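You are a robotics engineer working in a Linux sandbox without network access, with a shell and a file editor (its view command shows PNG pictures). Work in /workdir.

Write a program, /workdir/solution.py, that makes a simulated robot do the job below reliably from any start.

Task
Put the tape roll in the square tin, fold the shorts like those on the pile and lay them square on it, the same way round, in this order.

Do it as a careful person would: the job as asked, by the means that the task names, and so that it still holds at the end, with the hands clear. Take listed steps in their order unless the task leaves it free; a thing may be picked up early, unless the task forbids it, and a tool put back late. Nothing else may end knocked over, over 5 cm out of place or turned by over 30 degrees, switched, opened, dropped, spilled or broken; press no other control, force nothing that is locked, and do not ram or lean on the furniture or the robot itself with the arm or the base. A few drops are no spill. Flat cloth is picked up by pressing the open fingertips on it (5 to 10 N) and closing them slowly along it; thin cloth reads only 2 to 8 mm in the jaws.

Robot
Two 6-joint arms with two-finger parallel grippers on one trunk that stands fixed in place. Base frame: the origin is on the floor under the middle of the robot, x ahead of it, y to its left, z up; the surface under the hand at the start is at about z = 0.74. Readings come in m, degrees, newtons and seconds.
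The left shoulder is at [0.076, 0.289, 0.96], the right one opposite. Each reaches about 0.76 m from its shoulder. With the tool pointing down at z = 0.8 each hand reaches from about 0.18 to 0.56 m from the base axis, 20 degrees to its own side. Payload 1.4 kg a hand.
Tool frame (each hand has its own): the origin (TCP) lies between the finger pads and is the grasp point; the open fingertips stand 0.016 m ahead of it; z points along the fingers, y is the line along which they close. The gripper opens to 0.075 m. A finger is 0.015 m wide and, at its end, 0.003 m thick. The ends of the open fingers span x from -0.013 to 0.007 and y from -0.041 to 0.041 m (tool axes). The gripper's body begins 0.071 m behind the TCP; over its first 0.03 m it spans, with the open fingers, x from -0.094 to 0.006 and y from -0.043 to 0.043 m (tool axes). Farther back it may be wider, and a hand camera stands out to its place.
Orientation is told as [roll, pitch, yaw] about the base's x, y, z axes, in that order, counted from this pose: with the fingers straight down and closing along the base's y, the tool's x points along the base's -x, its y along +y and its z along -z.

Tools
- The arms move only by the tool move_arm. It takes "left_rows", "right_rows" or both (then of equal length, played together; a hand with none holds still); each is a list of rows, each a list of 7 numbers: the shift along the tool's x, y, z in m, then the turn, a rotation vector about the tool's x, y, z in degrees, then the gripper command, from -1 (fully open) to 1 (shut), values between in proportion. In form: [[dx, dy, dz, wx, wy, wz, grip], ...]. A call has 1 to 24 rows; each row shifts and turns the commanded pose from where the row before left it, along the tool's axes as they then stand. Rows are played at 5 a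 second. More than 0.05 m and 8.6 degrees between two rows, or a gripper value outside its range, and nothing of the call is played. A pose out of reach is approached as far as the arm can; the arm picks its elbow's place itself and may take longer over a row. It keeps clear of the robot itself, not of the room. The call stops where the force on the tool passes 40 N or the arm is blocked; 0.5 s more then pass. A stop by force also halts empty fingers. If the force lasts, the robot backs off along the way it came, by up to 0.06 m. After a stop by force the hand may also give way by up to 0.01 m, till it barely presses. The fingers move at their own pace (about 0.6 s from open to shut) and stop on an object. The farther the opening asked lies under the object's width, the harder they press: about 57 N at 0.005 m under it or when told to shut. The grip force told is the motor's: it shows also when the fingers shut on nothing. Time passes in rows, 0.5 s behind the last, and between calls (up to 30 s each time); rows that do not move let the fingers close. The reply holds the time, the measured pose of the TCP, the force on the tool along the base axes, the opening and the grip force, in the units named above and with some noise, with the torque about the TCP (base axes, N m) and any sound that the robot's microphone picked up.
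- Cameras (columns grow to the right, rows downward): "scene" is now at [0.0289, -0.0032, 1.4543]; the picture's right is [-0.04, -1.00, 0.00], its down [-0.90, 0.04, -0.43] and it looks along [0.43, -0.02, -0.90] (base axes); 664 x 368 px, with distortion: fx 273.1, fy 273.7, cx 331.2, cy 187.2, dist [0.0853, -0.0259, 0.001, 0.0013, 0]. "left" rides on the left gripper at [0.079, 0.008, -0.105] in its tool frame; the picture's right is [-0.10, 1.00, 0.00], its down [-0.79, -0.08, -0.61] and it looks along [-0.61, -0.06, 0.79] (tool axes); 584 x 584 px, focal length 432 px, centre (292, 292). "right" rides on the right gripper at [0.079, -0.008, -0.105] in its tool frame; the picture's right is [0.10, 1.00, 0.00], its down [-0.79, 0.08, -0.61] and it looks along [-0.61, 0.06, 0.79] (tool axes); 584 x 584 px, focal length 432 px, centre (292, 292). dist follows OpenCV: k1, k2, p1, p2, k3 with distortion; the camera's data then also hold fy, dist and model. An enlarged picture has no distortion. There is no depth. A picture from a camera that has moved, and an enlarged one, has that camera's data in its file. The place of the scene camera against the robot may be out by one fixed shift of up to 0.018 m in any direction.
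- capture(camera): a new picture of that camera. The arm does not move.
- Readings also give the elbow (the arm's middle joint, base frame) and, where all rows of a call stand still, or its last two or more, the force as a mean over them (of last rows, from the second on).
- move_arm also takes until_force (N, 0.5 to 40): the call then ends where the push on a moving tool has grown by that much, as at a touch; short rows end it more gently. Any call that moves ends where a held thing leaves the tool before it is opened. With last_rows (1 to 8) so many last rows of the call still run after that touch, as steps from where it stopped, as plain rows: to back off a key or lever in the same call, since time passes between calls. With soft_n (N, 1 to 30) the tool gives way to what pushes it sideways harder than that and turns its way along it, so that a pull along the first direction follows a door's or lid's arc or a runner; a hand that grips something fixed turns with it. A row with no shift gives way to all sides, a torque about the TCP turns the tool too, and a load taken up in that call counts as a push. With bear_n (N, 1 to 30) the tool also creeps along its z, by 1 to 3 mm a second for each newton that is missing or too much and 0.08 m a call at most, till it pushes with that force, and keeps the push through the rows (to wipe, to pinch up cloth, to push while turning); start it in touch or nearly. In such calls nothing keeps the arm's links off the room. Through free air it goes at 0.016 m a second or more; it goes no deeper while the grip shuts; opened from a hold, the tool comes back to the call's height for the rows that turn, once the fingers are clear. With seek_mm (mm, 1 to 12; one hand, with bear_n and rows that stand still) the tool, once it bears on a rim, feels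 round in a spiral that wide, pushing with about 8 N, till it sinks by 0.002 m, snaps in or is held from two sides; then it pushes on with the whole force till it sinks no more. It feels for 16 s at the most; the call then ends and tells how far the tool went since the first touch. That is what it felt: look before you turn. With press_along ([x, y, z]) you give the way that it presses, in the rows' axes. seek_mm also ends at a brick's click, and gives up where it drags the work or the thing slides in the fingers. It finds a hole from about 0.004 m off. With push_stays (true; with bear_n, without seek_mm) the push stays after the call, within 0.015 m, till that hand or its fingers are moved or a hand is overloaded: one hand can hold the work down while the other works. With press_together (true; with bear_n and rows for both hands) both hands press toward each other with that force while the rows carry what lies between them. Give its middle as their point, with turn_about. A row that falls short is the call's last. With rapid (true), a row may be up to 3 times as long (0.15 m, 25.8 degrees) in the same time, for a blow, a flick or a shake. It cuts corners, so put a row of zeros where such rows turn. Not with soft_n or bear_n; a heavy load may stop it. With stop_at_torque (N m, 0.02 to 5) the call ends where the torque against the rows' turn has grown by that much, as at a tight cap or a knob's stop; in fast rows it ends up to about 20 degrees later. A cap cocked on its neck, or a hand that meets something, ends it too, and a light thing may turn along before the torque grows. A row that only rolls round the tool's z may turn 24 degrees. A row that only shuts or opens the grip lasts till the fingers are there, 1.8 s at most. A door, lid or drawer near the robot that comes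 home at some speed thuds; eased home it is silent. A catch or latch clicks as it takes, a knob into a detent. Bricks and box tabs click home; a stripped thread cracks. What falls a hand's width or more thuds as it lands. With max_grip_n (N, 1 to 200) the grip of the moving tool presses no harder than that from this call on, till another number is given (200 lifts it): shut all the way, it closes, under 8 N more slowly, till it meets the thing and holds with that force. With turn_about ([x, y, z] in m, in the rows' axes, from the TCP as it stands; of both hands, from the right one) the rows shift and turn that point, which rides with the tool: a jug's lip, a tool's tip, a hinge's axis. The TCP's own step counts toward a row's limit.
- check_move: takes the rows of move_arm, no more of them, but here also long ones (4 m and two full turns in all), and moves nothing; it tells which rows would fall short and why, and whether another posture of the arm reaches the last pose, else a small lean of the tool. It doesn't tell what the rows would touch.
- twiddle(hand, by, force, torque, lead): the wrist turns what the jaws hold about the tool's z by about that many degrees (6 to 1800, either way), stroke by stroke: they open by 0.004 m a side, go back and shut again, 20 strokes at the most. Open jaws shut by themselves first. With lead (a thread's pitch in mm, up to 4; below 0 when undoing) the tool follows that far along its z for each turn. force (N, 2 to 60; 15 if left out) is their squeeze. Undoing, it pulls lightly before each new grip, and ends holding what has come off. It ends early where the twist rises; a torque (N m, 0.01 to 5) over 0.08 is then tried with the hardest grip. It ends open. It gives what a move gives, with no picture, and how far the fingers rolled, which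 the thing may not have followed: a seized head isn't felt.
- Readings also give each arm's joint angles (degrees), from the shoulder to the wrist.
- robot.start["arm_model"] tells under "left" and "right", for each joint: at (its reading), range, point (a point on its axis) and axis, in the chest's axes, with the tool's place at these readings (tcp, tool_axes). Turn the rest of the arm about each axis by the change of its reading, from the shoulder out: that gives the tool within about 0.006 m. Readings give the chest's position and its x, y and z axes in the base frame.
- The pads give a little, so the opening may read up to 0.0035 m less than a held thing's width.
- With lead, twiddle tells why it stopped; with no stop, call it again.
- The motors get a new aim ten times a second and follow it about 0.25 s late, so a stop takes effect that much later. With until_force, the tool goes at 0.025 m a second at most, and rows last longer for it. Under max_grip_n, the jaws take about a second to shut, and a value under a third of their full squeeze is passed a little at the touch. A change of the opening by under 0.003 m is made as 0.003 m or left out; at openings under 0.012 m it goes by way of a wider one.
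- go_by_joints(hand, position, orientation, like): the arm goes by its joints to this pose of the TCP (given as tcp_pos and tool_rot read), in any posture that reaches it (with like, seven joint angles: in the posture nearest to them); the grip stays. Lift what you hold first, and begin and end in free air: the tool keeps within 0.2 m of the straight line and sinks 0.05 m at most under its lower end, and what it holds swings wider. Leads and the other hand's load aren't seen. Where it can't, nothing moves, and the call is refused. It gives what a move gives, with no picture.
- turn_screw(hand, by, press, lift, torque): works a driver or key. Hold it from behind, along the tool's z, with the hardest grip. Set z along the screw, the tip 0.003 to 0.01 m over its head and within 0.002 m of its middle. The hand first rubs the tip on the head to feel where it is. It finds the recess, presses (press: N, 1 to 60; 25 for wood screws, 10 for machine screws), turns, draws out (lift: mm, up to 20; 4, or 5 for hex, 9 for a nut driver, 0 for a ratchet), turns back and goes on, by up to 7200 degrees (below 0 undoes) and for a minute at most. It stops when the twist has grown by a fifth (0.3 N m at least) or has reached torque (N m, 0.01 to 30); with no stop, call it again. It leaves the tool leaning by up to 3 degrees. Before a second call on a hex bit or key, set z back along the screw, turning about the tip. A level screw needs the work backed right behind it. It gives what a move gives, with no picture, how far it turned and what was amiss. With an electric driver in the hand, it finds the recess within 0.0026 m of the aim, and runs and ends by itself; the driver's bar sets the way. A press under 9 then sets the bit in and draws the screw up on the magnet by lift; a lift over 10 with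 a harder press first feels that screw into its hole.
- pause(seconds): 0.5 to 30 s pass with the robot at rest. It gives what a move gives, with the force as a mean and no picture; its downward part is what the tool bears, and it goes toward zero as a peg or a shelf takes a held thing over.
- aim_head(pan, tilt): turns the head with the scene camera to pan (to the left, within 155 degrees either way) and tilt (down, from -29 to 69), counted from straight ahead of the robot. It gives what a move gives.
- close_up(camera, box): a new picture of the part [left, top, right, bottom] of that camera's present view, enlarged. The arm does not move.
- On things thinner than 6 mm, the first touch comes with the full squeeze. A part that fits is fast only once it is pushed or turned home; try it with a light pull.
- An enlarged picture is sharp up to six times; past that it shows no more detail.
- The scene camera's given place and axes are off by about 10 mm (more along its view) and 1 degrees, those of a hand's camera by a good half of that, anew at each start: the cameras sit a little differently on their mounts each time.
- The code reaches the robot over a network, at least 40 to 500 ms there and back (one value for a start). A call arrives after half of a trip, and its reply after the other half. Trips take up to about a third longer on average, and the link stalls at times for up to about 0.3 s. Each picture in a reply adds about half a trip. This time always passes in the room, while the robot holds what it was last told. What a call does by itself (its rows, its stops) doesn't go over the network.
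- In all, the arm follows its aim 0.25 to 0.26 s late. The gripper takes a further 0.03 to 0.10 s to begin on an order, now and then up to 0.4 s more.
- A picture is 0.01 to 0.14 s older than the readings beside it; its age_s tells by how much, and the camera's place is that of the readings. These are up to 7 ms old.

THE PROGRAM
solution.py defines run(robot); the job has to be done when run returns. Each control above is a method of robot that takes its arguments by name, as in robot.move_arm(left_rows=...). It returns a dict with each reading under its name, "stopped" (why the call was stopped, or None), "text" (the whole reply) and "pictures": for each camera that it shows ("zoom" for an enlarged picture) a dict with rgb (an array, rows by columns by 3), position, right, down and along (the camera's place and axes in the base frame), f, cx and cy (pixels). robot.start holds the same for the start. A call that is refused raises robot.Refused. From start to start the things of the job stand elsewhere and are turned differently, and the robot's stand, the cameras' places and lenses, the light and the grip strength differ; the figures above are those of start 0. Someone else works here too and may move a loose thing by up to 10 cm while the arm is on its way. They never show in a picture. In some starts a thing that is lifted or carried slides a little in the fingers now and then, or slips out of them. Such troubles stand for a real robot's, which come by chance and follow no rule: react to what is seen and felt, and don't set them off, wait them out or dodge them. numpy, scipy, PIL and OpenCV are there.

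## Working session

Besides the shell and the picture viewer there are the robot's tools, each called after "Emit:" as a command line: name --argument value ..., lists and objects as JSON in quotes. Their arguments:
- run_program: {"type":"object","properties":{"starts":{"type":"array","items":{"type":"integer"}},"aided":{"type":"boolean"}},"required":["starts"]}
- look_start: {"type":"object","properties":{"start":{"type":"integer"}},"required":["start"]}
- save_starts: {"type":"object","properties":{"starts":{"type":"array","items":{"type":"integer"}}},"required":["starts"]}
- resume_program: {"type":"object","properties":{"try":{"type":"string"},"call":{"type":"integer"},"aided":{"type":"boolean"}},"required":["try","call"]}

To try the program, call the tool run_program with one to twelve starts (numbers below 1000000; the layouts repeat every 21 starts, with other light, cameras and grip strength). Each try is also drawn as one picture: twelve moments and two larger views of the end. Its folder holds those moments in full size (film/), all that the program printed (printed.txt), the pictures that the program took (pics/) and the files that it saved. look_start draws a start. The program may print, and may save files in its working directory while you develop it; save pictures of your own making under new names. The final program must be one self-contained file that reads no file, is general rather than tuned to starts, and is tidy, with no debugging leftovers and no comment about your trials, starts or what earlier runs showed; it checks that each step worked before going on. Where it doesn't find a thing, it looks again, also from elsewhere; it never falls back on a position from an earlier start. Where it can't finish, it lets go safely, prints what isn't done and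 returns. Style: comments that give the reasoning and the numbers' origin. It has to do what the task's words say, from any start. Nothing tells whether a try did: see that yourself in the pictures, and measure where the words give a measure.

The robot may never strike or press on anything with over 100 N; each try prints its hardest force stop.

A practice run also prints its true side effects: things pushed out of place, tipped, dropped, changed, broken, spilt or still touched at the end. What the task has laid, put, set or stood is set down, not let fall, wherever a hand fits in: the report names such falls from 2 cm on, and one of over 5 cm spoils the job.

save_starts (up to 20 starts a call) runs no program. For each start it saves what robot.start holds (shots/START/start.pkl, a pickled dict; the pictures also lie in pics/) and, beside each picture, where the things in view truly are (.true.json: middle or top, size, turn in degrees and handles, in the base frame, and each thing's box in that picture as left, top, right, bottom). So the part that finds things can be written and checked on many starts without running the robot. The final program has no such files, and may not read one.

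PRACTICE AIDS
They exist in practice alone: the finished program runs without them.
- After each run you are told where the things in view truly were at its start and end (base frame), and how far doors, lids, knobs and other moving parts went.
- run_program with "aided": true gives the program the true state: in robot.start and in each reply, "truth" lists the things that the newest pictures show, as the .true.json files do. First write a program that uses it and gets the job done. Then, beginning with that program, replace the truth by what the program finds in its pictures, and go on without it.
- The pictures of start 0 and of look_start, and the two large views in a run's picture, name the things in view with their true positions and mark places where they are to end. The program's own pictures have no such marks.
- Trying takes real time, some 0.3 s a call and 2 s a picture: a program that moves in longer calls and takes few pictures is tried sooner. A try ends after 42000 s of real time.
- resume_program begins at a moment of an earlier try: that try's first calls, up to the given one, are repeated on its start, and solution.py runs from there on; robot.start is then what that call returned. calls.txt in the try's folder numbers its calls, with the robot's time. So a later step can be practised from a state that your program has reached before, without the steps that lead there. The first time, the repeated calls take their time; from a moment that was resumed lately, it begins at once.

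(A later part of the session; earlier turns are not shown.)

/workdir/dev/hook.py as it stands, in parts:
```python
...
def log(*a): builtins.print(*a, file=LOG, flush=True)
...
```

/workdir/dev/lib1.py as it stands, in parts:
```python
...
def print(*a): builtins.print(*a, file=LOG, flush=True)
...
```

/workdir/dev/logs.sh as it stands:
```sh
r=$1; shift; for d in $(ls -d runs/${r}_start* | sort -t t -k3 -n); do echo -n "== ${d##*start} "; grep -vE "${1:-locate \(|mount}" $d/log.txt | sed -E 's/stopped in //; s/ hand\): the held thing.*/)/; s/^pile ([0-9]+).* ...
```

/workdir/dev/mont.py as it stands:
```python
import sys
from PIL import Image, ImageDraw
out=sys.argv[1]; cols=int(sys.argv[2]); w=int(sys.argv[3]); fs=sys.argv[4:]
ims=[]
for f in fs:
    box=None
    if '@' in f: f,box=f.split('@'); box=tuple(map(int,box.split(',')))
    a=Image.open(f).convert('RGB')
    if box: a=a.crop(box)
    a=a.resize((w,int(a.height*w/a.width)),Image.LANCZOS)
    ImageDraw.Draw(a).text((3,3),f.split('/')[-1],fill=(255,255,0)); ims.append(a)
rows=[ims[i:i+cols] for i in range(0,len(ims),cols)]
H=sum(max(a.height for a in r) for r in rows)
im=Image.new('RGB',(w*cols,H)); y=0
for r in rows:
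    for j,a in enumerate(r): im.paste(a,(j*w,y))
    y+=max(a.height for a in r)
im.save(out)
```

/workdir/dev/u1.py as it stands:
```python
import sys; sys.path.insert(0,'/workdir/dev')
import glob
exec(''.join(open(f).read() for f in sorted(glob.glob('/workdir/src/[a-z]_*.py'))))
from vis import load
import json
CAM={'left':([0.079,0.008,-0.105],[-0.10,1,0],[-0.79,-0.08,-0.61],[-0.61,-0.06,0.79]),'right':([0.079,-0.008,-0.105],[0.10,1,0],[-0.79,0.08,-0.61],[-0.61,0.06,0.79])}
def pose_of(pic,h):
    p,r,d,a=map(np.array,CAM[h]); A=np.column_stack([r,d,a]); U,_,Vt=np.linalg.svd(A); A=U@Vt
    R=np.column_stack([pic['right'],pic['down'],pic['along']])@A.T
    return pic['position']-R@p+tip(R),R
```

View /workdir/m0.png

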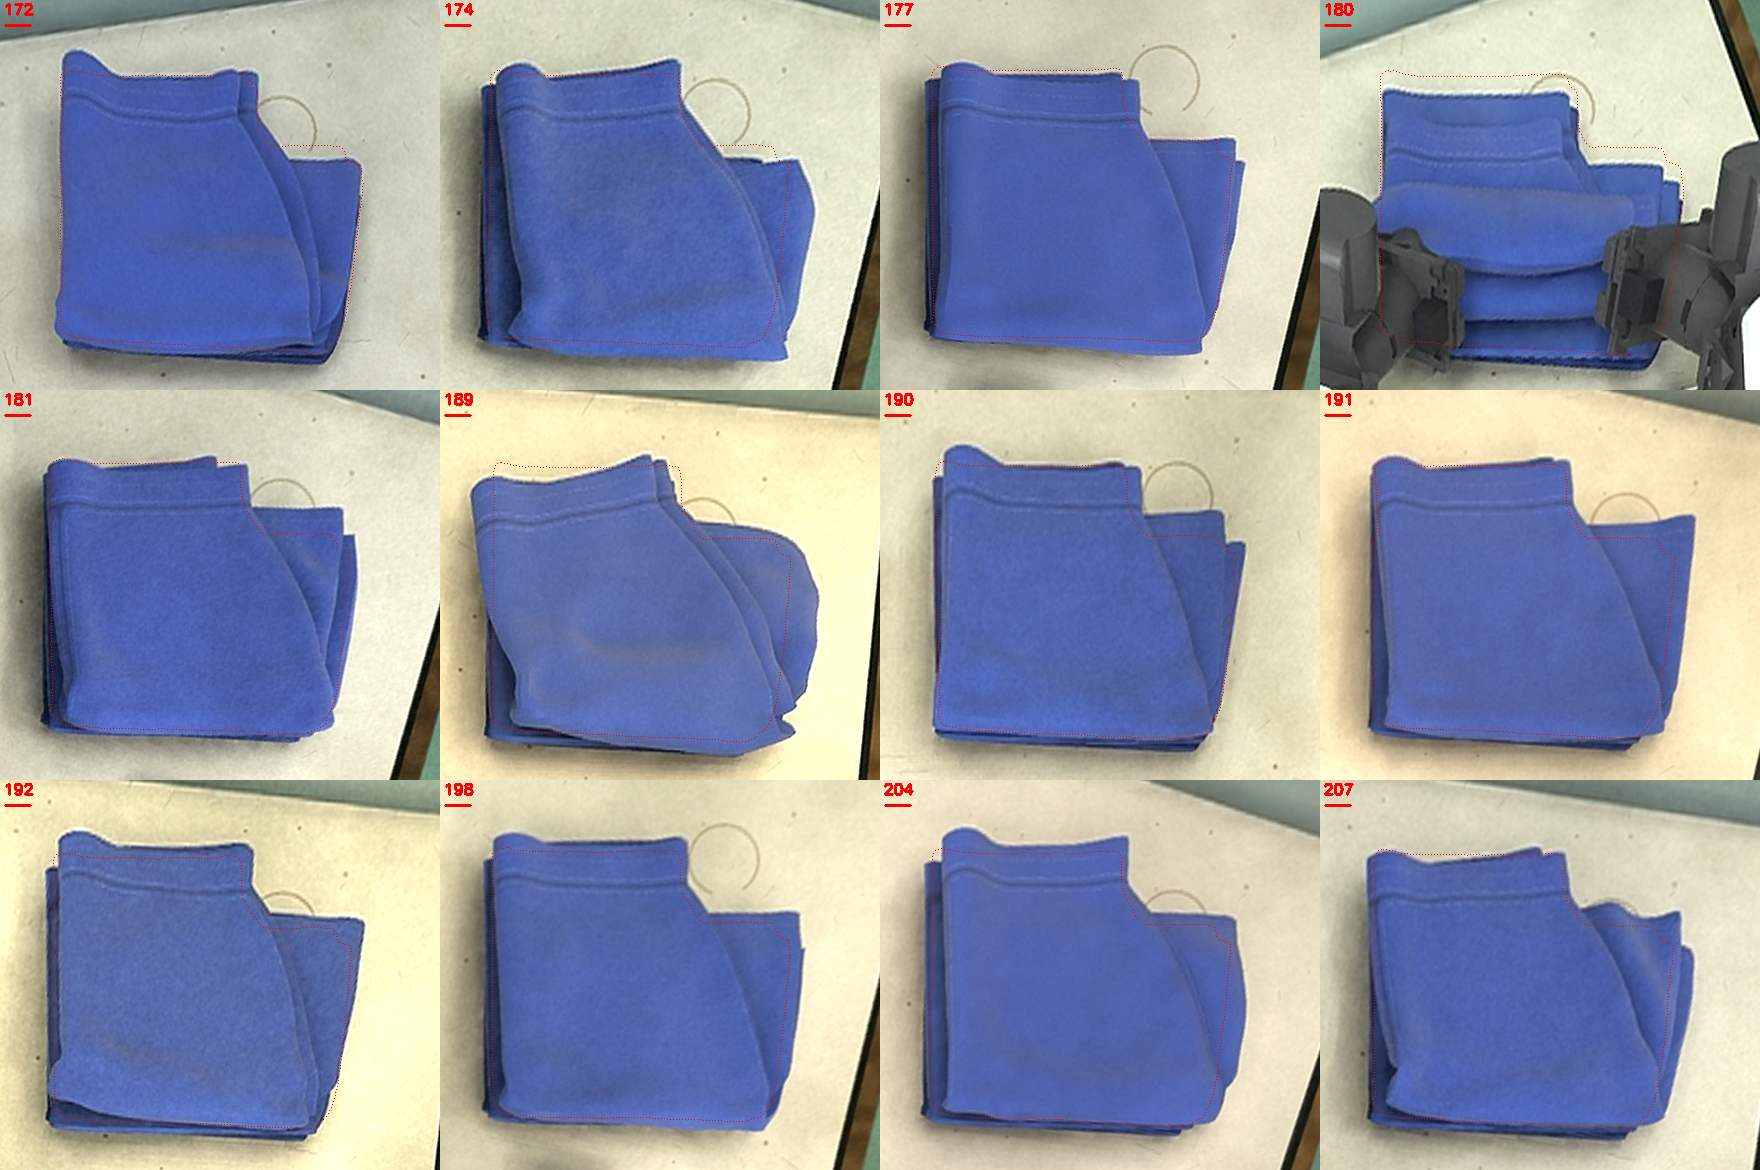

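```bash
cd /workdir && for s in 172 174 177 180 181 189 190 191 192 198 204 207; do echo "== $s $(head -1 runs/031_start$s/log.txt)"; grep -E "rapid|landed|waist|^at |^mid|^end" runs/031_start$s/log.txt | sed -E 's/ top .*//' | tr -s ' ' | tr '\n' '|' | sed 's/|mid/\nmid/g; s/|end/\nend/g' | cut -c1-260; echo; done; cat dev/dry4.py
```

```text
== 172 pile 4 0.5655 -0.0431 -11.4229
 rapid 4 1.6|landed (154,-56) (58,61)| waist -21
mid HL(15.6,-30.9,3.3) HR(18.9,-31.1,3.1) WR(28.3,-21.9,2.5) WL(27.7,-20.3,5.1) N(29.7,-2.7,2.8)|at l (69,-36,40)|at r (55,-240,33)|at l (34,-30,25)|at r (29,-228,24)
end HL(14.5,-30.3,3.4) HR(17.4,-30.5,3.4) WR(27.2,-20.0,3.5) WL(25.2,-17.5,5.5) N(26.9,-0.3,4.3)|

== 174 pile 6 0.5168 -0.2151 15.5658
 rapid 4 1.8|landed (130,-16) (56,64)| waist 30
mid HL(14.1,-27.3,3.3) HR(18.0,-26.4,3.3) WR(31.9,-15.2,0.3) WL(31.1,-14.1,2.4) N(29.6,3.6,3.2)|at l (60,-26,36)|at r (61,-217,32)|at l (50,-48,36)|at r (28,-237,22)
end HL(13.3,-29.0,3.3) HR(15.9,-29.4,3.3) WR(28.2,-18.4,3.5) WL(26.2,-17.5,5.0) N(25.4,0.6,5.0)|

== 177 pile 9 0.3476 -0.2183 11.0848
 rapid 4 1.7|landed (168,-62) (62,65)| waist -8
mid HL(21.3,-30.9,1.0) HR(23.6,-30.0,1.6) WR(30.6,-19.3,0.4) WL(29.5,-20.2,3.1) N(31.4,-1.4,3.3)|at l (79,-19,37)|at r (56,-228,34)|at l (39,-21,27)|at r (30,-229,28)
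end HL(17.3,-31.3,3.3) HR(19.5,-30.0,4.1) WR(26.7,-18.9,3.5) WL(24.8,-19.7,4.7) N(26.2,-0.5,5.4)|

== 180 pile 12 0.6499 -0.0488 -15.1032
 rapid 4 2.0|landed (75,-21) (65,44)| waist None
mid HL(7.4,-27.5,3.3) HR(10.9,-28.1,3.8) WR(15.4,-21.2,3.6) WL(18.7,-18.7,4.2) N(19.1,-2.9,3.4)| rapid 4 1.6|landed (75,-21) (62,44)| waist None
mid HL(11.8,-27.3,3.3) HR(15.2,-27.8,3.6) WR(19.9,-20.8,3.7) WL(23.0,-18.1,4.5) N(22.6,-1.9,3.5)| rapid 4 1.7|landed (75,-21) (62,44)| waist None
mid HL(12.2,-27.5,3.3) HR(15.6,-28.1,3.7) WR(20.2,-21.0,3.7) WL(23.0,-18.5,4.6) N(22.8,-2.3,3.5)| rapid 4 1.8|landed (75,-21) (60,44)| waist None
mid HL(10.5,-27.0,3.3) HR(13.9,-27.7,3.9) WR(17.8,-20.0,3.7) WL(20.8,-17.8,4.5) N(19.9,-1.5,3.4)|at l (65,-26,53)|at r (51,-237,48)|at l (40,-24,32)|at r (29,-236,33)|

== 181 pile 13 0.4332 -0.1883 20.5391
 rapid 4 1.6|landed (167,-57) (80,55)| waist 4
mid HL(21.0,-29.3,1.6) HR(24.4,-28.6,3.0) WR(30.5,-16.7,0.7) WL(29.4,-19.0,3.2) N(30.3,-0.1,5.0)|at l (74,-22,44)|at r (60,-222,45)|at l (35,-27,39)|at r (26,-231,27)
end HL(19.2,-29.6,3.3) HR(21.7,-28.5,4.3) WR(27.6,-16.4,3.4) WL(25.7,-18.9,4.2) N(25.4,0.4,5.8)|

== 189 pile 0 0.5387 -0.1803 2.6757
 rapid 4 1.5|landed (101,-1) (70,36)| waist 27
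mid HL(12.4,-29.0,3.3) HR(17.8,-32.0,1.0) WR(28.9,-16.6,2.5) WL(27.9,-14.4,4.7) N(25.8,2.6,2.5)|at l (69,-26,50)|at r (57,-241,47)|at l (40,-34,34)|at r (28,-250,30)
end HL(12.4,-29.0,3.3) HR(18.0,-31.9,0.8) WR(27.1,-17.1,3.4) WL(25.7,-14.8,5.0) N(23.4,2.5,3.5)|

== 190 pile 1 0.4899 -0.0795 0.3824
 rapid 4 1.7|landed (165,-52) (83,55)| waist -10
mid HL(21.8,-30.5,1.5) HR(24.7,-28.5,0.4) WR(29.7,-19.2,0.5) WL(28.9,-20.4,3.5) N(30.7,-2.0,4.6)|at l (73,-27,41)|at r (58,-236,36)|at l (29,-21,28)|at r (26,-230,23)
end HL(18.0,-30.7,4.1) HR(21.4,-28.8,3.6) WR(26.7,-18.9,3.4) WL(24.8,-20.1,4.5) N(26.6,-1.0,5.6)|

== 191 pile 2 0.4181 -0.1337 0.3865
 rapid 4 1.4|landed (159,-52) (53,66)| waist 5
mid HL(21.5,-29.4,1.2) HR(23.9,-30.5,2.2) WR(30.8,-17.5,0.4) WL(29.8,-18.6,3.0) N(30.4,0.2,4.7)|at l (72,-28,39)|at r (55,-228,35)|at l (41,-34,30)|at r (28,-231,26)
end HL(18.3,-30.6,3.3) HR(20.1,-31.1,5.1) WR(27.4,-17.9,3.5) WL(25.6,-18.9,4.7) N(25.5,0.2,5.5)|

== 192 pile 3 0.4582 -0.1741 3.0189
 rapid 4 1.5|landed (163,-60) (31,53)| waist -9
mid HL(20.1,-29.7,1.3) HR(23.0,-30.8,0.5) WR(31.5,-20.3,0.3) WL(30.1,-19.6,3.2) N(31.5,-0.8,1.6)|at l (80,-17,44)|at r (60,-234,38)|at l (30,-15,27)|at r (25,-229,25)
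end HL(17.5,-29.8,3.3) HR(19.7,-30.9,3.8) WR(28.0,-19.6,3.2) WL(25.6,-18.8,5.3) N(27.5,0.2,4.4)|

== 198 pile 9 0.3476 -0.2183 11.0848
 rapid 4 1.7|landed (163,-67) (64,73)| waist 0
mid HL(20.8,-30.1,2.6) HR(24.3,-30.3,1.9) WR(32.2,-19.2,0.6) WL(31.2,-18.6,2.7) N(32.4,-0.0,1.9)|at l (78,-25,28)|at r (57,-230,30)|at l (36,-25,27)|at r (28,-234,24)
end HL(16.7,-30.3,3.3) HR(20.3,-30.3,4.0) WR(28.2,-18.9,3.5) WL(26.5,-18.3,5.1) N(27.3,0.6,4.6)|

== 204 pile 15 0.4223 -0.2535 4.5371
 rapid 4 1.6|landed (132,-43) (46,70)| waist 12
mid HL(20.6,-24.4,3.4) HR(23.6,-28.6,1.2) WR(31.4,-17.2,0.3) WL(30.7,-16.5,1.9) N(31.2,1.3,3.8)|at l (68,-23,42)|at r (58,-224,41)|at l (38,-40,39)|at r (28,-236,32)
end HL(16.3,-25.9,3.4) HR(20.0,-30.5,2.9) WR(28.1,-18.7,3.4) WL(26.6,-18.1,4.6) N(26.9,0.3,5.2)|

== 207 pile 18 0.4809 -0.1513 7.7503
 rapid 4 1.5|landed (145,-79) (47,43)| waist 4
mid HL(19.0,-31.3,1.2) HR(22.6,-30.1,1.9) WR(30.3,-16.7,0.4) WL(29.5,-18.6,2.9) N(29.4,0.5,5.0)|at l (77,-26,40)|at r (57,-231,39)|at l (35,-25,27)|at r (26,-232,24)
end HL(16.5,-32.4,2.2) HR(19.4,-30.3,3.7) WR(27.3,-16.7,3.4) WL(25.5,-18.6,4.3) N(24.8,0.8,5.6)|

"""joint steps in the swing, from a run's own pictures and sightings"""
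exec(open('dev/drylib.py').read())
import re
U={}; exec(open('dev/u1.py').read(),U); load=U['load']
sd=J.swing_down
def swing(s,sw):
    ma=F.move_arm
    def m(**k):
        if k.get('rapid'):
            for h in ('left','right'):
                p,R=F.P[h]; qs=[ns['joints'](h,p+ns['tip'](R),R)]
                for r in k[h+'_rows']:
                    p=p+R@r[:3]; R=R@Rot.from_rotvec(r[3:6],degrees=True).as_matrix(); qs.append(ns['joints'](h,p+ns['tip'](R),R))
                print('  ',h[0],*[re.sub(' +',' ',str(np.round(d).astype(int))) for d in np.diff([q[0] for q in qs],axis=0)],[int(q[1]*1000) for q in qs[1:]],[int(np.linalg.norm(r[3:6])) for r in k[h+'_rows']])
        return ma(**k)
    F.move_arm=m; sd(s,sw); F.move_arm=ma
J.swing_down=swing; J.pinch=pi
for d in sorted(glob.glob(f'runs/{sys.argv[1]}_start*')):
    log=open(d+'/log.txt').read(); k=int(log.split()[1]); F=Fake(k)
    L=log.split('\n'); i=next(i for i,l in enumerate(L) if re.match(r'  sight l.* r\(',l)); sh=[np.array(eval(l.split()[1]))/1000 for l in L[:i] if 'locate (' in l][-2:]
    zoom=sorted(glob.glob(d+'/pics/*zoom.png'))[0]; sc=sorted(glob.glob(d+'/pics/*scene.png')); half=[s for s in sc if s>zoom][0]; flat=[s for s in sc if s<zoom][-2]
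    job=J(F); job.shorts=ns['fit_pattern'](max(ns['cloths'](load(flat),0.003,0.007),key=lambda c:c.area))[0]; job.scene_picture=lambda: load(half)
    hp=job.hand_picture
    def pic(h): global SH; SH=sh[h=='right']; return hp(h)
    job.hand_picture=pic; print(d,k); job.lay_on_pile()
```

```bash
cd /workdir && grep -v "locate" runs/031_start189/log.txt | cut -c1-200; grep -v "locate" runs/031_start174/log.txt | cut -c1-200; ls runs/031_start189/pics | tail -30; cat dev/drylib.py
```

```text
pile 0 0.5387 -0.1803 2.6757
  mount -2 [ 0.9 -0.1  0. ] {'l': '(5,-1,-2)', 'r': '(0,-5,-2)'}
  pick True (384,-192,743) 0.0492
  place (380,-359,749) 0.0492 37.5
  withdraw 43
  sight l(1,8,-4)(0,-0,2)
  sight l(-6,28,-3)(2,1,1)
    stop 70.3 stopped in row 22 (left hand): the held thing left the tool; the comma
  pinch l w=4.0 d=(1,-11,4) r=[-2  0  0] F=[ 1  3  1 -2  0  1]
folded HL(2.5,-33.3,2.1) HR(0.8,-34.0,0.2) WR(48.0,-19.3,0.5) WL(47.8,-16.1,1.2) N(46.6,0.5,0.6) top 0.768 0.52 w (746,750)
  sight l(1,27,11)(-1,-2,1) r(12,10,-5)(-0,3,-1)
  sight l(9,27,4)(-3,1,-1) r(3,10,-9)(-3,1,-0)
  pinch l w=7.6 d=(14,-3,-5) r=[-2  5  1] F=[ 1  3  1 -2  0  1] r w=4.0 d=(-4,1,2) r=[ 2  9 -1] F=[-1  0  2 -3  4  2]
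notch 81.0
up HL(5.1,-31.9,2.2) HR(1.1,-32.8,0.4) WR(45.3,-20.1,0.6) WL(44.8,-17.2,1.6) N(44.1,-0.4,0.9) top 0.809 0.46 w (76,36)
  lifted (76,36)
    rapid 4 1.5
landed (101,-1) (70,36)
  waist 27
mid HL(12.4,-29.0,3.3) HR(17.8,-32.0,1.0) WR(28.9,-16.6,2.5) WL(27.9,-14.4,4.7) N(25.8,2.6,2.5) top 0.843 0.29 w (70,36)
    re (6,1,-2)
at l (69,-26,50)
    re (-0,-1,-0)
at r (57,-241,47)
    re (5,6,-0)
at l (40,-34,34)
    re (-1,-1,0)
at r (28,-250,30)
  PLAY failed 144.9 None [('left hand out of reach, approached as far as the arm can', "row 1 (row 1: the arm can't take that pose from this posture; short by 0.0 m and 3.0 degrees)")]
end HL(12.4,-29.0,3.3) HR(18.0,-31.9,0.8) WR(27.1,-17.1,3.4) WL(25.7,-14.8,5.0) N(23.4,2.5,3.5) top 0.809 0.34 w (748,748)
pile 6 0.5168 -0.2151 15.5658
  mount 0 [-1.   0.9 -0.5] {'l': '(0,-1,7)', 'r': '(4,3,2)'}
  pick True (336,-270,744) 0.049
  place (436,-384,749) 0.0487 36.4
  withdraw 42
  sight l(12,23,-13)(3,2,1)
  sight l(3,5,-9)(-0,1,0)
  pinch l w=4.2 d=(1,-11,11) r=[-3  0  1] F=[ 1 -1 -2  4  0  4]
folded HL(1.7,-32.2,1.2) HR(0.1,-31.8,0.2) WR(48.0,-19.8,0.5) WL(48.4,-17.2,1.2) N(47.8,0.1,0.9) top 0.769 0.52 w (742,748)
  sight l(12,17,-31)(5,2,2) r(12,-2,-5)(-1,0,1)
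  sight l(3,23,-9)(0,6,1) r(6,9,-5)(1,-0,-1)
  pinch l w=7.6 d=(14,-3,8) r=[-4  6  1] F=[ 1 -1 -2  4  0  4] r w=7.0 d=(7,-2,-1) r=[ 0  7 -1] F=[0 1 2 0 5 0]
notch 84.5
up HL(5.7,-31.6,1.7) HR(3.7,-31.5,0.9) WR(46.3,-19.5,0.5) WL(45.5,-17.8,1.8) N(45.4,-0.1,1.7) top 0.809 0.44 w (76,70)
  lifted (76,70)
    rapid 4 1.8
landed (130,-16) (56,64)
  waist 30
mid HL(14.1,-27.3,3.3) HR(18.0,-26.4,3.3) WR(31.9,-15.2,0.3) WL(31.1,-14.1,2.4) N(29.6,3.6,3.2) top 0.825 0.3 w (56,64)
    re (-6,-2,-2)
at l (60,-26,36)
    re (-1,1,0)
at r (61,-217,32)
    re None
at l (50,-48,36)
    re (-1,3,-1)
at r (28,-237,22)
end HL(13.3,-29.0,3.3) HR(15.9,-29.4,3.3) WR(28.2,-18.4,3.5) WL(26.2,-17.5,5.0) N(25.4,0.6,5.0) top 0.803 0.32 w (750,750)
073_left.json
073_left.png
075_right.json
075_right.png
080_left.json
080_left.png
081_right.json
081_right.png
085_left.json
085_left.png
093_right.json
093_right.png
094_zoom.json
094_zoom.png
104_scene.json
104_scene.png
105_zoom.json
105_zoom.png
106_left.json
106_left.png
107_right.json
107_right.png
109_left.json
109_left.png
110_right.json
110_right.png
116_zoom.json
116_zoom.png
117_scene.json
117_scene.png
"""dry run of solution.py with a perfect robot and faked hand vision"""
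import sys, json, pickle, glob, numpy as np, cv2
ns={}; exec(compile(open('solution.py').read(),'solution.py','exec'),ns)
from scipy.spatial.transform import Rotation as Rot
def balls(h,p,R):
    g=ns; q,_=g['joints'](h,p+g['tip'](R),R); out,ac=g['axes'](q[0]); up,fo,li=(g['rot'](ac,-r)@out for r in (90-q[1],103.76-q[1]-q[2],90-q[1]-q[2]-q[3]))
    S=g['base'](h)+0.02*out; E=S+0.264*up; W=E+0.2522*fo; V=W+0.074*li; t=np.linspace(0,1,8)[:,None]; T=lambda x,z:p+R@[x,0,z]
    return [(n,a+t*(b-a),r) for n,a,b,r in (('up',S,E,.045),('fore',E,W,.035),('wr',W,V,.04),('j6',V,T(-.044,-.11),.035),('body',T(-.075,-.085),T(-.01,-.085),.025),('cam',T(0,-.1),T(.079,-.105),.015))]
def gap(A,B): return min((round(float(np.linalg.norm(a[:,None]-b,axis=2).min()-r-s),3),n,m) for n,a,r in balls('left',*A) for m,b,s in balls('right',*B))
class Fake:
    class Refused(Exception): pass
    def __init__(s,k):
        s.start=pickle.load(open(f'shots/{k}/start.pkl','rb')); s.start['truth']=json.load(open(f'shots/{k}/pics/000_scene.true.json'))['things']
        s.start['pictures']['scene']=pickle.load(open(f'runs/013_start{k}/data.pkl','rb'))['park','scene']['pic'] if k>7 else pickle.load(open(f'runs/003_start{k+21}/views.pkl','rb'))['scene']['pictures']['scene']
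        s.r=dict(s.start); s.t=0; s.n=0; s.bad=[]; s.gaps={}
        s.P={h:(np.array(s.r[h+'_tcp_pos']),Rot.from_euler('xyz',s.r[h+'_tool_rot'],degrees=True).as_matrix()@ns['DOWN']) for h in ('left','right')}
    def move_arm(s,left_rows=None,right_rows=None,rapid=False,**kw):
        k=3 if rapid else 1; s.r=dict(s.r); s.n+=1; tr={h:[s.P[h]]*24 for h in s.P}
        for h,rows in (('left',left_rows),('right',right_rows)):
            if not rows: continue
            assert len(rows)<=24; p,R=s.P[h]
            for i,r in enumerate(rows):
                assert np.linalg.norm(r[:3])<=0.05*k and np.linalg.norm(r[3:6])<=8.6*k and -1<=r[6]<=1,r
                p=p+R@r[:3]; R=R@Rot.from_rotvec(r[3:6],degrees=True).as_matrix()
                tr[h][i]=(p,R); q,L=ns['joints'](h,p+ns['tip'](R),R)
                if L>0.514 or (abs(q[3:])>[88,88,118]).any():
                    import traceback; s.bad.append((h[0],[f.name for f in traceback.extract_stack() if f.name not in ('g','play','move_arm','run','<module>')][-3:],round(L,3),q[3:].round()))
            s.P[h]=(p,R); s.r[h+'_tcp_pos']=list(p); s.r[h+'_tool_rot']=list(Rot.from_matrix(R@ns['DOWN']).as_euler('xyz',degrees=True)); n=len(rows)
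            if kw.get('max_grip_n'): s.tape=kw['max_grip_n']<100
            s.r[h+'_width']=max(0.049 if s.__dict__.get('tape') else 0.014,(1-rows[-1][6])*0.0375)
        import traceback; w='/'.join([f.name for f in traceback.extract_stack() if f.name not in ('g','play','move_arm','run','<module>')][:2])
        s.gaps[w]=min([s.gaps.get(w,(1,))]+[gap(tr['left'][i],tr['right'][i])+(i,n) for i in range(n)])
        s.t+=0.2*n+0.8; s.r['time']=s.t
        return s.r
    def __getattr__(s,n): return lambda **kw: s.r
J=ns['Job']; ns['notch']=lambda *a:99; ns['locate']=lambda pic,p,R,g,**k:(p+SH*(not k),R); ns['mount_error']=lambda *a:np.zeros(3); J.centre_over=lambda s,f,w:True; J.waist_offset=lambda s,p:0.0; J.check_stack=lambda s,p:s.arms.park()
ft=ns['find_tape']; pt=J.place_tape; pi=J.pinch
def place(s,tin): pt(s,tin); ns['find_tape']=lambda pic,**k: tin[0]
def pinch(s,poses,*a,**k):
    r=pi(s,poses,*a,**k); pic=F.r['pictures']['scene']
    if not F.__dict__.get('half'):
        F.half=True; f=ns['fit_pattern'](max(ns['cloths'](pic,0.003,0.007),key=lambda c:c.area))[0]; pic['rgb']=pic['rgb'].copy()
        cv2.fillPoly(pic['rgb'],[ns['project'](pic,[f.point(a,b) for a,b in ((0.05,0.005),(0.05,0.4),(-0.55,0.4),(-0.55,0.005))]).astype(np.int32)],(150,145,125))
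    return r
J.place_tape=place; J.pinch=pinch
if 0:
    SH=np.array(eval(sys.argv[1])); ns['find_tape']=ft; F=Fake(int(k)); ns['run'](F); print(k,'t',round(F.t),'calls',F.n,len(F.bad),{str(b[:2]):b[2:] for b in F.bad} or '',{k:v for k,v in F.gaps.items() if v[0]<0.045} or '')
```

```bash
cd /workdir && grep "^PILES" solution.py; python dev/mont.py m1.png 3 600 runs/031_start189/pics/094_zoom.png runs/031_start189/pics/105_zoom.png runs/031_start189/pics/116_zoom.png $(ls runs/031_start174/pics/*zoom.png | tail -3) $(ls runs/031_start180/pics/*zoom.png | sed -n '2,4p'); ls runs/031_start180/film; tail -32 runs/031_start180/calls.txt | cut -c1-150
```

```text
PILES = [[0.5387, -0.1803, 2.6757], [0.4899, -0.0795, 0.3824], [0.4181, -0.1337, 0.3865], [0.4582, -0.1741, 3.0189], [0.5655, -0.0431, -11.4229], [0.4925, -0.0456, -14.2838], [0.5168, -0.2151, 15.5658], [0.5724, -0.0148, 10.9577], [0.5863, 0.0316, 12.8404], [0.3476, -0.2183, 11.0848], [0.4685, -0.1098, 6.6843], [0.4621, -0.064, 12.1561], [0.6499, -0.0488, -15.1032], [0.4332, -0.1883, 20.5391], [0.4779, -0.1385, 10.5194], [0.4223, -0.2535, 4.5371], [0.4171, -0.1598, -3.1639], [0.4394, -0.1373, 1.0957], [0.4809, -0.1513, 7.7503], [0.6418, 0.0314, 3.2801]]
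00_0s.png
01_11s.png
02_27s.png
03_41s.png
04_53s.png
05_77s.png
06_84s.png
07_102s.png
08_129s.png
09_139s.png
10_159s.png
11_177s.png
84 138.2 s move_arm
85 139.3 s move_arm
86 139.4 s capture
87 139.7 s close_up
88 144.1 s move_arm
89 145.2 s pause
90 146.9 s move_arm
91 148.0 s move_arm
92 149.1 s move_arm
93 149.9 s move_arm
94 150.1 s capture
95 150.4 s close_up
96 154.8 s move_arm
97 155.9 s pause
98 157.7 s move_arm
99 158.8 s move_arm
100 159.7 s move_arm
101 160.6 s move_arm
102 160.7 s capture
103 161.0 s close_up
104 161.3 s capture
105 162.1 s capture
106 164.5 s move_arm
107 164.7 s capture
108 165.4 s capture
109 167.4 s move_arm
110 168.5 s move_arm
111 170.1 s move_arm
112 172.1 s move_arm
113 172.9 s move_arm
114 173.8 s move_arm
115 176.9 s move_arm
```

View /workdir/m1.png

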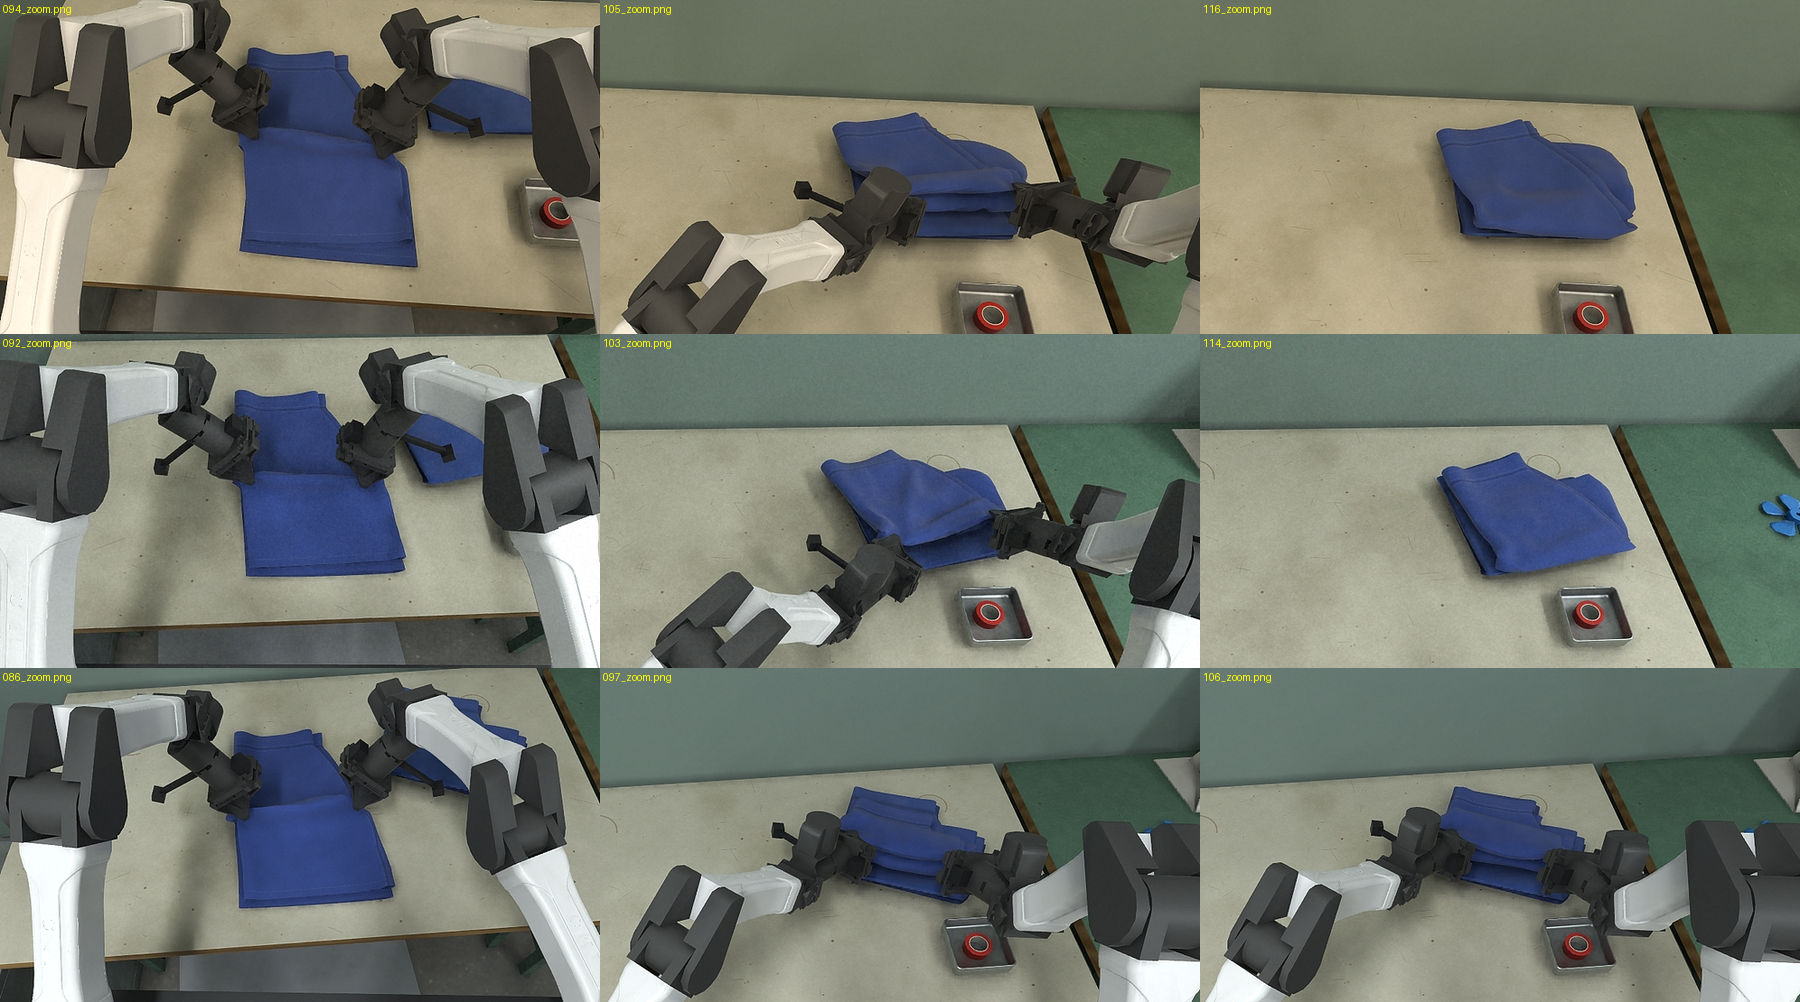

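```bash
cd /workdir && cat > dev/hist.py <<'E'
import glob,sys,re
Ls=[int(a) for a in sys.argv[1:]]
def c(m): 
    v={n:(float(x),float(y)) for n,x,y in re.findall(r'(\w+)\(([-\d.]+),([-\d.]+)',m)}
    return 'H(%.0f/%.0f,%.1f/%.1f) W(%.1f/%.1f, c %.1f)'%(v['HL'][0],v['HR'][0],v['HL'][1],v['HR'][1],v['N'][0],v['WR'][0],(v['N'][1]+v['WR'][1])/2+9.5)
for L in Ls:
  for d in sorted(glob.glob('runs/0[23]*_start*')):
    try: log=open(d+'/log.txt').read()
    except: continue
    if log.split()[1]!=str(L): continue
    print('L',L,d[5:])
    s=''
    for l in log.split('\n'):
        if l.startswith('variant'): s+=l[7:]+' '
        if 'rapid' in l: s+=l.strip()+' '
        if l.startswith('landed'): s+=l[:17]+' '
        if l.startswith(('mid','end')):
            try: print('    ',s,l[:3],c(l)); s=''
            except Exception as e: pass
E
python dev/hist.py 12 19 0 6; diff <(grep -A1 "^SWING" old/src_029/d_job.py) <(grep -A1 "^SWING" src/d_job.py); cat dev/e9.py
```

```text
L 12 021_start117
      0 0 0.04 landed 0.065 HL(1  mid H(12/13,-23.4/-25.9) W(23.4/25.5, c -0.5)
      end H(12/13,-23.3/-25.8) W(23.3/25.3, c -0.5)
L 12 022_start138
     landed (77,-46) (  mid H(13/17,-26.8/-28.5) W(27.3/24.2, c -2.2)
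      end H(13/17,-26.9/-28.7) W(26.5/24.2, c -2.2)
L 12 023_start159
     landed (84,-52) (  mid H(16/19,-27.3/-28.5) W(23.8/24.3, c 0.1)
      end H(16/19,-27.3/-28.5) W(23.5/24.1, c 0.0)
1c1
< SWING = [(-0.22, 0.32), (-0.09, 0.28), (0, 0.32), (0, 0.175), (0, 0.05)]
---
> SWING = [(-0.238, 0.335), (-0.105, 0.29), (0, 0.345), (0, 0.205), (0, 0.07)]
def pile_of(): return G.pile if G.k is not None else G.seen
def _taken(s, r): G.seen = r[0]; log("  lifted", widths())
wrap(Job, "take_up", _taken)
wrap(Job, "fold_in_half", lambda s, r: G.k is None or report("folded", G.shorts))
wrap(Job, "swing_down", lambda s, r, swing: log("landed", mm(G.seen.coordinates(swing[-1]["left"][0])), widths()))
def _mid(s, r, pile):
    log("  waist", r and round(r * 1000)); report("mid", pile_of())
wrap(Job, "waist_offset", _mid)
_check = Job.check_stack
def _c(s, pile):
    s.arms.park(); report("end", pile_of()); _check(s, pile)
Job.check_stack = _c
wrap(Job, "resight", lambda s, r, h, pile: log("at", h[0], mm([*pile.coordinates(at(r, 0)), r[2] - PILE_TOP])))
_notch = notch
def notch(*a):
    r = _notch(*a); log("notch", r); G.k is None or report("up", G.shorts); return r
def lay_on_pile(self):
    """Lifts the shorts by the fold line, lands them across the pile's far edge and draws them back smooth."""
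    pile, ends = self.retried(self.take_up)
    offsets = {h: -self.misread[h][0] for h in SIDE}  # from each hand's true place to its command

    def poses(ahead, height, aside=0.0):
        """The fingers point forward, along the cloth, as far as the grippers' bodies clear the pile."""
        points = {h: p + ahead * pile.u + aside * pile.v + height * Z + offsets[h] for h, (p, _) in ends.items()}
        pitch = np.interp(height, [0.02, 0.12], [55, 70])
        return {h: (p, pitched(h, p, ends[h][1], pile.v, pitch), 0) for h, p in points.items()}

    def landing(aside):
        """As far out as the arms reach, up to 0.155: a longer drag would take the pile along.

        The top of the swing lies farther out where the wrists need the room, 0.55 from the robot.
        """
        for top in np.arange(np.clip(0.33 - SWING[0][0] - pile.origin[0], 0.17, 0.24), -0.1, -0.005):
            far = min(top, 0.155)
            with suppress(Failed):
                return far, [poses(ahead + np.interp(up, [0.05, 0.28], [far, top]), up, aside) for ahead, up in SWING]
        raise Failed("the pile is out of reach")

    # Landing a little to the right and drawing left pulls out the legs' corners, but costs the left arm reach.
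    aside = next((a for a in (-0.03, -0.015) if landing(a)[0] > 0.11), 0.0)
    far, swing = landing(aside)
    short = min(0.05, far - 0.015)
    a0 = aside
    for aside, roll, back in ((a0, 0, 0), (a0, 0.01, 0), (0 if a0 else -0.02, 0, 0), (a0, 0, 0.025)):
        offsets.update({h: -self.misread[h][0] for h in SIDE}); SWING[:2] = [(-0.22 - 1.2 * back, 0.32), (-0.09 - 0.8 * back, 0.28)]
        far, swing = landing(aside); short = min(0.05, far - 0.015); log("variant", aside, roll, back, round(far, 3))
        self.swing_down([{h: (p - SIDE[h] * roll * Z, R, 0) for h, (p, R, _) in w.items()} for w in swing])
        log("sag", *[mm(self.arms.pose(h)[0] - self.arms.aim[h][0]) for h in SIDE])
        for h in SIDE:  # the arms sag, and draw the fold line taut
            offsets[h] = -self.misread[h][0] + (self.arms.aim[h][0] - self.arms.pose(h)[0]) * Z + 0.006 * SIDE[h] * pile.v
        self.arms.go(poses(far - 0.015, 0.038, aside), step=0.015, cloth=True)
        self.arms.go(poses(max(far - 0.035, short), 0.036), step=0.015, cloth=True)
        self.arms.go(poses(short, 0.026), step=0.015, cloth=True)
        self.waist_offset(pile)
    # The soft arms trail their commands; the last stretches make up for that, but keep the fold line taut.
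    for (ahead, height), onward in pairwise([(short, 0.026), (0.4 * short, 0.022), (0, 0.018)]):
        lag = {h: p + ahead * pile.u + height * Z - self.resight(h, pile) for h, (p, _) in ends.items()}
        apart = (lag["left"] - lag["right"]) @ pile.v / 2
        for h in SIDE:
            offsets[h] += lag[h] - SIDE[h] * apart * pile.v
        self.arms.go(poses(*onward), step=0.01, cloth=True)
    self.arms.grip(SIDE, 0.025)
    self.arms.play({h: [(p + s * (Z - R[:, 2]), R, opening) for s in (0.01, 0.024, 0.04, 0.07)]
                    for h, (p, R, opening) in self.arms.aim.items()}, cloth=True)
    self.check_stack(pile)


Job.lay_on_pile = lay_on_pileTraceback (most recent call last):
  File "/workdir/dev/hist.py", line 10, in <module>
    if log.split()[1]!=str(L): continue
       ~~~~~~~~~~~^^^
IndexError: list index out of range
```

```bash
cd /workdir && sed -i "s/if log.split()\[1\]!=str(L)/if log.split()[1:2]!=[str(L)]/" dev/hist.py && python dev/hist.py 12 19 0 6 4 7 8
```

```text
L 12 021_start117
      0 0 0.04 landed 0.065 HL(1  mid H(12/13,-23.4/-25.9) W(23.4/25.5, c -0.5)
      end H(12/13,-23.3/-25.8) W(23.3/25.3, c -0.5)
L 12 022_start138
     landed (77,-46) (  mid H(13/17,-26.8/-28.5) W(27.3/24.2, c -2.2)
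      end H(13/17,-26.9/-28.7) W(26.5/24.2, c -2.2)
L 12 023_start159
     landed (84,-52) (  mid H(16/19,-27.3/-28.5) W(23.8/24.3, c 0.1)
      end H(16/19,-27.3/-28.5) W(23.5/24.1, c 0.0)
L 12 030_start180
      0.0 0 0 0.055 rapid 4 1.6 landed (79,-19) (  mid H(16/19,-29.7/-30.3) W(25.5/26.0, c 1.9)
      0.0 0.01 0 0.055 rapid 4 1.6 landed (79,-19) (  mid H(12/14,-30.6/-31.7) W(23.9/20.7, c -0.8)
      -0.02 0 0 0.045 rapid 4 1.6 landed (69,-39) (  mid H(16/18,-31.3/-32.1) W(25.7/26.0, c 0.1)
      0.0 0 0.025 0.055 rapid 4 1.7 landed (79,-19) (  mid H(10/12,-29.6/-29.9) W(21.9/18.6, c 1.0)
      end H(10/12,-29.7/-30.1) W(21.9/18.6, c 0.9)
L 12 031_start180
     rapid 4 2.0 landed (75,-21) (  mid H(7/11,-27.5/-28.1) W(19.1/15.4, c -2.5)
     rapid 4 1.6 landed (75,-21) (  mid H(12/15,-27.3/-27.8) W(22.6/19.9, c -1.8)
     rapid 4 1.7 landed (75,-21) (  mid H(12/16,-27.5/-28.1) W(22.8/20.2, c -2.2)
     rapid 4 1.8 landed (75,-21) (  mid H(10/14,-27.0/-27.7) W(19.9/17.8, c -1.2)
L 19 021_start124
      -0.04 0 0.028 landed 0.110 HL(1  mid H(17/17,-31.7/-33.3) W(28.9/28.6, c -4.2)
      end H(15/15,-31.0/-32.6) W(25.1/26.0, c -1.8)
L 19 023_start166
     landed (152,-47)   mid H(13/16,-28.9/-31.8) W(30.0/29.4, c -2.8)
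      end H(13/16,-28.3/-29.9) W(26.5/28.8, c 0.6)
L 19 030_start187
      0.0 0 0 0.115 rapid 4 1.6 landed (143,-42)   mid H(12/15,-29.6/-31.5) W(30.3/26.9, c -2.4)
      0.0 0.01 0 0.115 rapid 4 1.5 landed (143,-42)   mid H(18/20,-30.6/-31.3) W(31.4/31.8, c -0.6)
      -0.02 0 0 0.105 rapid 4 1.8 landed (133,-62)   mid H(19/20,-31.0/-31.3) W(31.0/31.8, c -1.0)
      0.0 0 0.025 0.115 rapid 4 1.8 landed (143,-42)   mid H(18/20,-30.0/-30.4) W(31.5/31.4, c -0.3)
      end H(17/18,-30.0/-30.9) W(27.0/28.3, c 0.4)
L 0 021_start105
      0 0 0.04 landed 0.090 HL(1  mid H(12/16,-27.6/-31.1) W(28.0/28.8, c -0.8)
      end H(12/16,-27.6/-31.1) W(25.1/27.7, c -0.5)
L 0 023_start147
     landed (83,-25) (  mid H(18/26,-28.6/-27.1) W(26.7/28.6, c 2.5)
      end H(17/23,-29.2/-28.3) W(23.7/25.7, c 1.8)
L 0 029_start147
     landed (91,-19) (  mid H(15/21,-25.5/-29.3) W(28.5/30.0, c 3.6)
      end H(15/19,-26.1/-30.6) W(23.8/26.6, c 3.5)
L 0 030_start168
      0.0 0 0 0.085 rapid 4 1.4 landed (97,-36) (  mid H(18/21,-26.9/-29.9) W(30.1/29.9, c 1.8)
      0.0 0.01 0 0.085 rapid 4 1.6 landed (97,-36) (  mid H(20/22,-27.0/-29.9) W(30.4/30.5, c 1.7)
      -0.02 0 0 0.065 rapid 4 1.4 landed (77,-56) (  mid H(18/20,-28.3/-31.6) W(28.2/28.8, c 0.3)
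      0.0 0 0.025 0.085 rapid 4 1.5 landed (97,-36) (  mid H(20/22,-26.7/-29.9) W(29.8/29.6, c 1.8)
      end H(17/20,-27.6/-31.5) W(25.8/27.5, c 1.9)
L 0 031_start189
     rapid 4 1.5 landed (101,-1) (  mid H(12/18,-29.0/-32.0) W(25.8/28.9, c 2.5)
      end H(12/18,-29.0/-31.9) W(23.4/27.1, c 2.2)
L 6 022_start132
     landed (101,-44)   mid H(14/20,-21.1/-25.8) W(26.0/30.5, c 5.2)
      end H(14/18,-21.9/-27.5) W(23.5/27.5, c 3.5)
L 6 023_start153
     landed (132,-31)   mid H(14/20,-21.5/-26.1) W(30.5/31.5, c 2.8)
      end H(12/18,-22.6/-27.4) W(27.3/28.9, c 1.0)
L 6 029_start153
     landed (136,-27)   mid H(11/14,-26.8/-25.8) W(29.0/33.0, c 7.2)
      end H(10/12,-27.9/-27.7) W(27.9/30.2, c 4.3)
L 6 030_start174
      0.0 0 0 0.085 rapid 4 2.1 landed (128,-13)   mid H(14/19,-26.6/-25.5) W(27.3/30.0, c 4.3)
      0.0 0.01 0 0.085 rapid 4 1.7 landed (128,-13)   mid H(14/22,-24.1/-24.4) W(29.0/31.5, c 4.7)
      -0.02 0 0 0.05 rapid 4 1.8 landed (93,-33) (  mid H(11/18,-27.3/-28.2) W(27.2/29.5, c 1.4)
      0.0 0 0.025 0.085 rapid 4 1.8 landed (128,-13)   mid H(15/23,-23.8/-25.1) W(30.7/32.5, c 3.7)
      end H(14/20,-24.7/-27.3) W(27.8/29.7, c 1.4)
L 6 031_start174
     rapid 4 1.8 landed (130,-16)   mid H(14/18,-27.3/-26.4) W(29.6/31.9, c 3.7)
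      end H(13/16,-29.0/-29.4) W(25.4/28.2, c 0.6)
L 4 022_start130
     landed (141,-65)   mid H(21/23,-27.9/-29.0) W(28.8/29.7, c -0.8)
      end H(18/20,-27.8/-28.8) W(25.4/26.5, c -0.3)
L 4 030_start172
      -0.03 0 0 0.12 rapid 4 1.6 landed (155,-50)   mid H(21/24,-30.4/-30.4) W(31.8/32.3, c 0.1)
      -0.03 0.01 0 0.12 rapid 4 1.8 landed (155,-50)   mid H(21/24,-30.5/-30.5) W(32.1/32.8, c 0.3)
      0 0 0 0.13 rapid 4 1.5 landed (165,-20)   mid H(22/24,-29.1/-29.3) W(31.9/32.5, c 1.2)
      -0.03 0 0.025 0.12 rapid 4 1.9 landed (155,-50)   mid H(19/22,-31.2/-31.5) W(31.6/30.7, c -1.0)
      end H(18/21,-30.1/-29.7) W(27.8/29.2, c 1.2)
L 4 031_start172
     rapid 4 1.6 landed (154,-56)   mid H(16/19,-30.9/-31.1) W(29.7/28.3, c -2.8)
      end H(14/17,-30.3/-30.5) W(26.9/27.2, c -0.7)
L 7 022_start133
     landed (168,-77)   mid H(15/19,-24.3/-28.7) W(28.9/30.0, c 0.7)
      end H(12/16,-24.3/-28.6) W(25.1/26.7, c 1.2)
L 7 023_start154
     landed (165,-62)   mid H(20/22,-29.4/-28.8) W(28.5/30.0, c 3.5)
      end H(17/18,-29.9/-29.2) W(24.7/27.2, c 3.2)
L 8 021_start113
      0 0.04 0.04 landed 0.180 HL(1  mid H(16/22,-23.1/-27.5) W(30.9/30.5, c -1.3)
      end H(12/19,-23.9/-28.3) W(26.8/27.4, c -1.7)
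L 8 029_start155
     landed (171,-79)   mid H(12/13,-29.1/-29.5) W(24.4/22.0, c -0.7)
     landed (171,-79)   mid H(11/14,-29.8/-29.8) W(24.4/22.9, c -0.7)
     landed (171,-79)   mid H(12/14,-30.4/-30.3) W(23.9/23.1, c -0.5)
      end H(12/14,-30.4/-30.4) W(23.9/23.1, c -0.5)
L 8 030_start176
      -0.03 0 0 0.14 rapid 4 1.4 landed (157,-50)   mid H(15/20,-28.5/-30.5) W(31.3/32.4, c 0.9)
      -0.03 0.01 0 0.14 rapid 4 1.5 landed (157,-50)   mid H(18/22,-27.2/-30.0) W(31.6/32.4, c 0.7)
      0 0 0 0.155 rapid 4 1.5 landed (172,-20)   mid H(16/22,-25.5/-27.8) W(31.4/32.4, c 1.5)
      -0.03 0 0.025 0.14 rapid 4 1.5 landed (157,-50)   mid H(17/22,-27.3/-29.4) W(31.3/32.2, c 0.7)
      end H(16/19,-27.7/-30.3) W(26.5/28.9, c 1.1)
```

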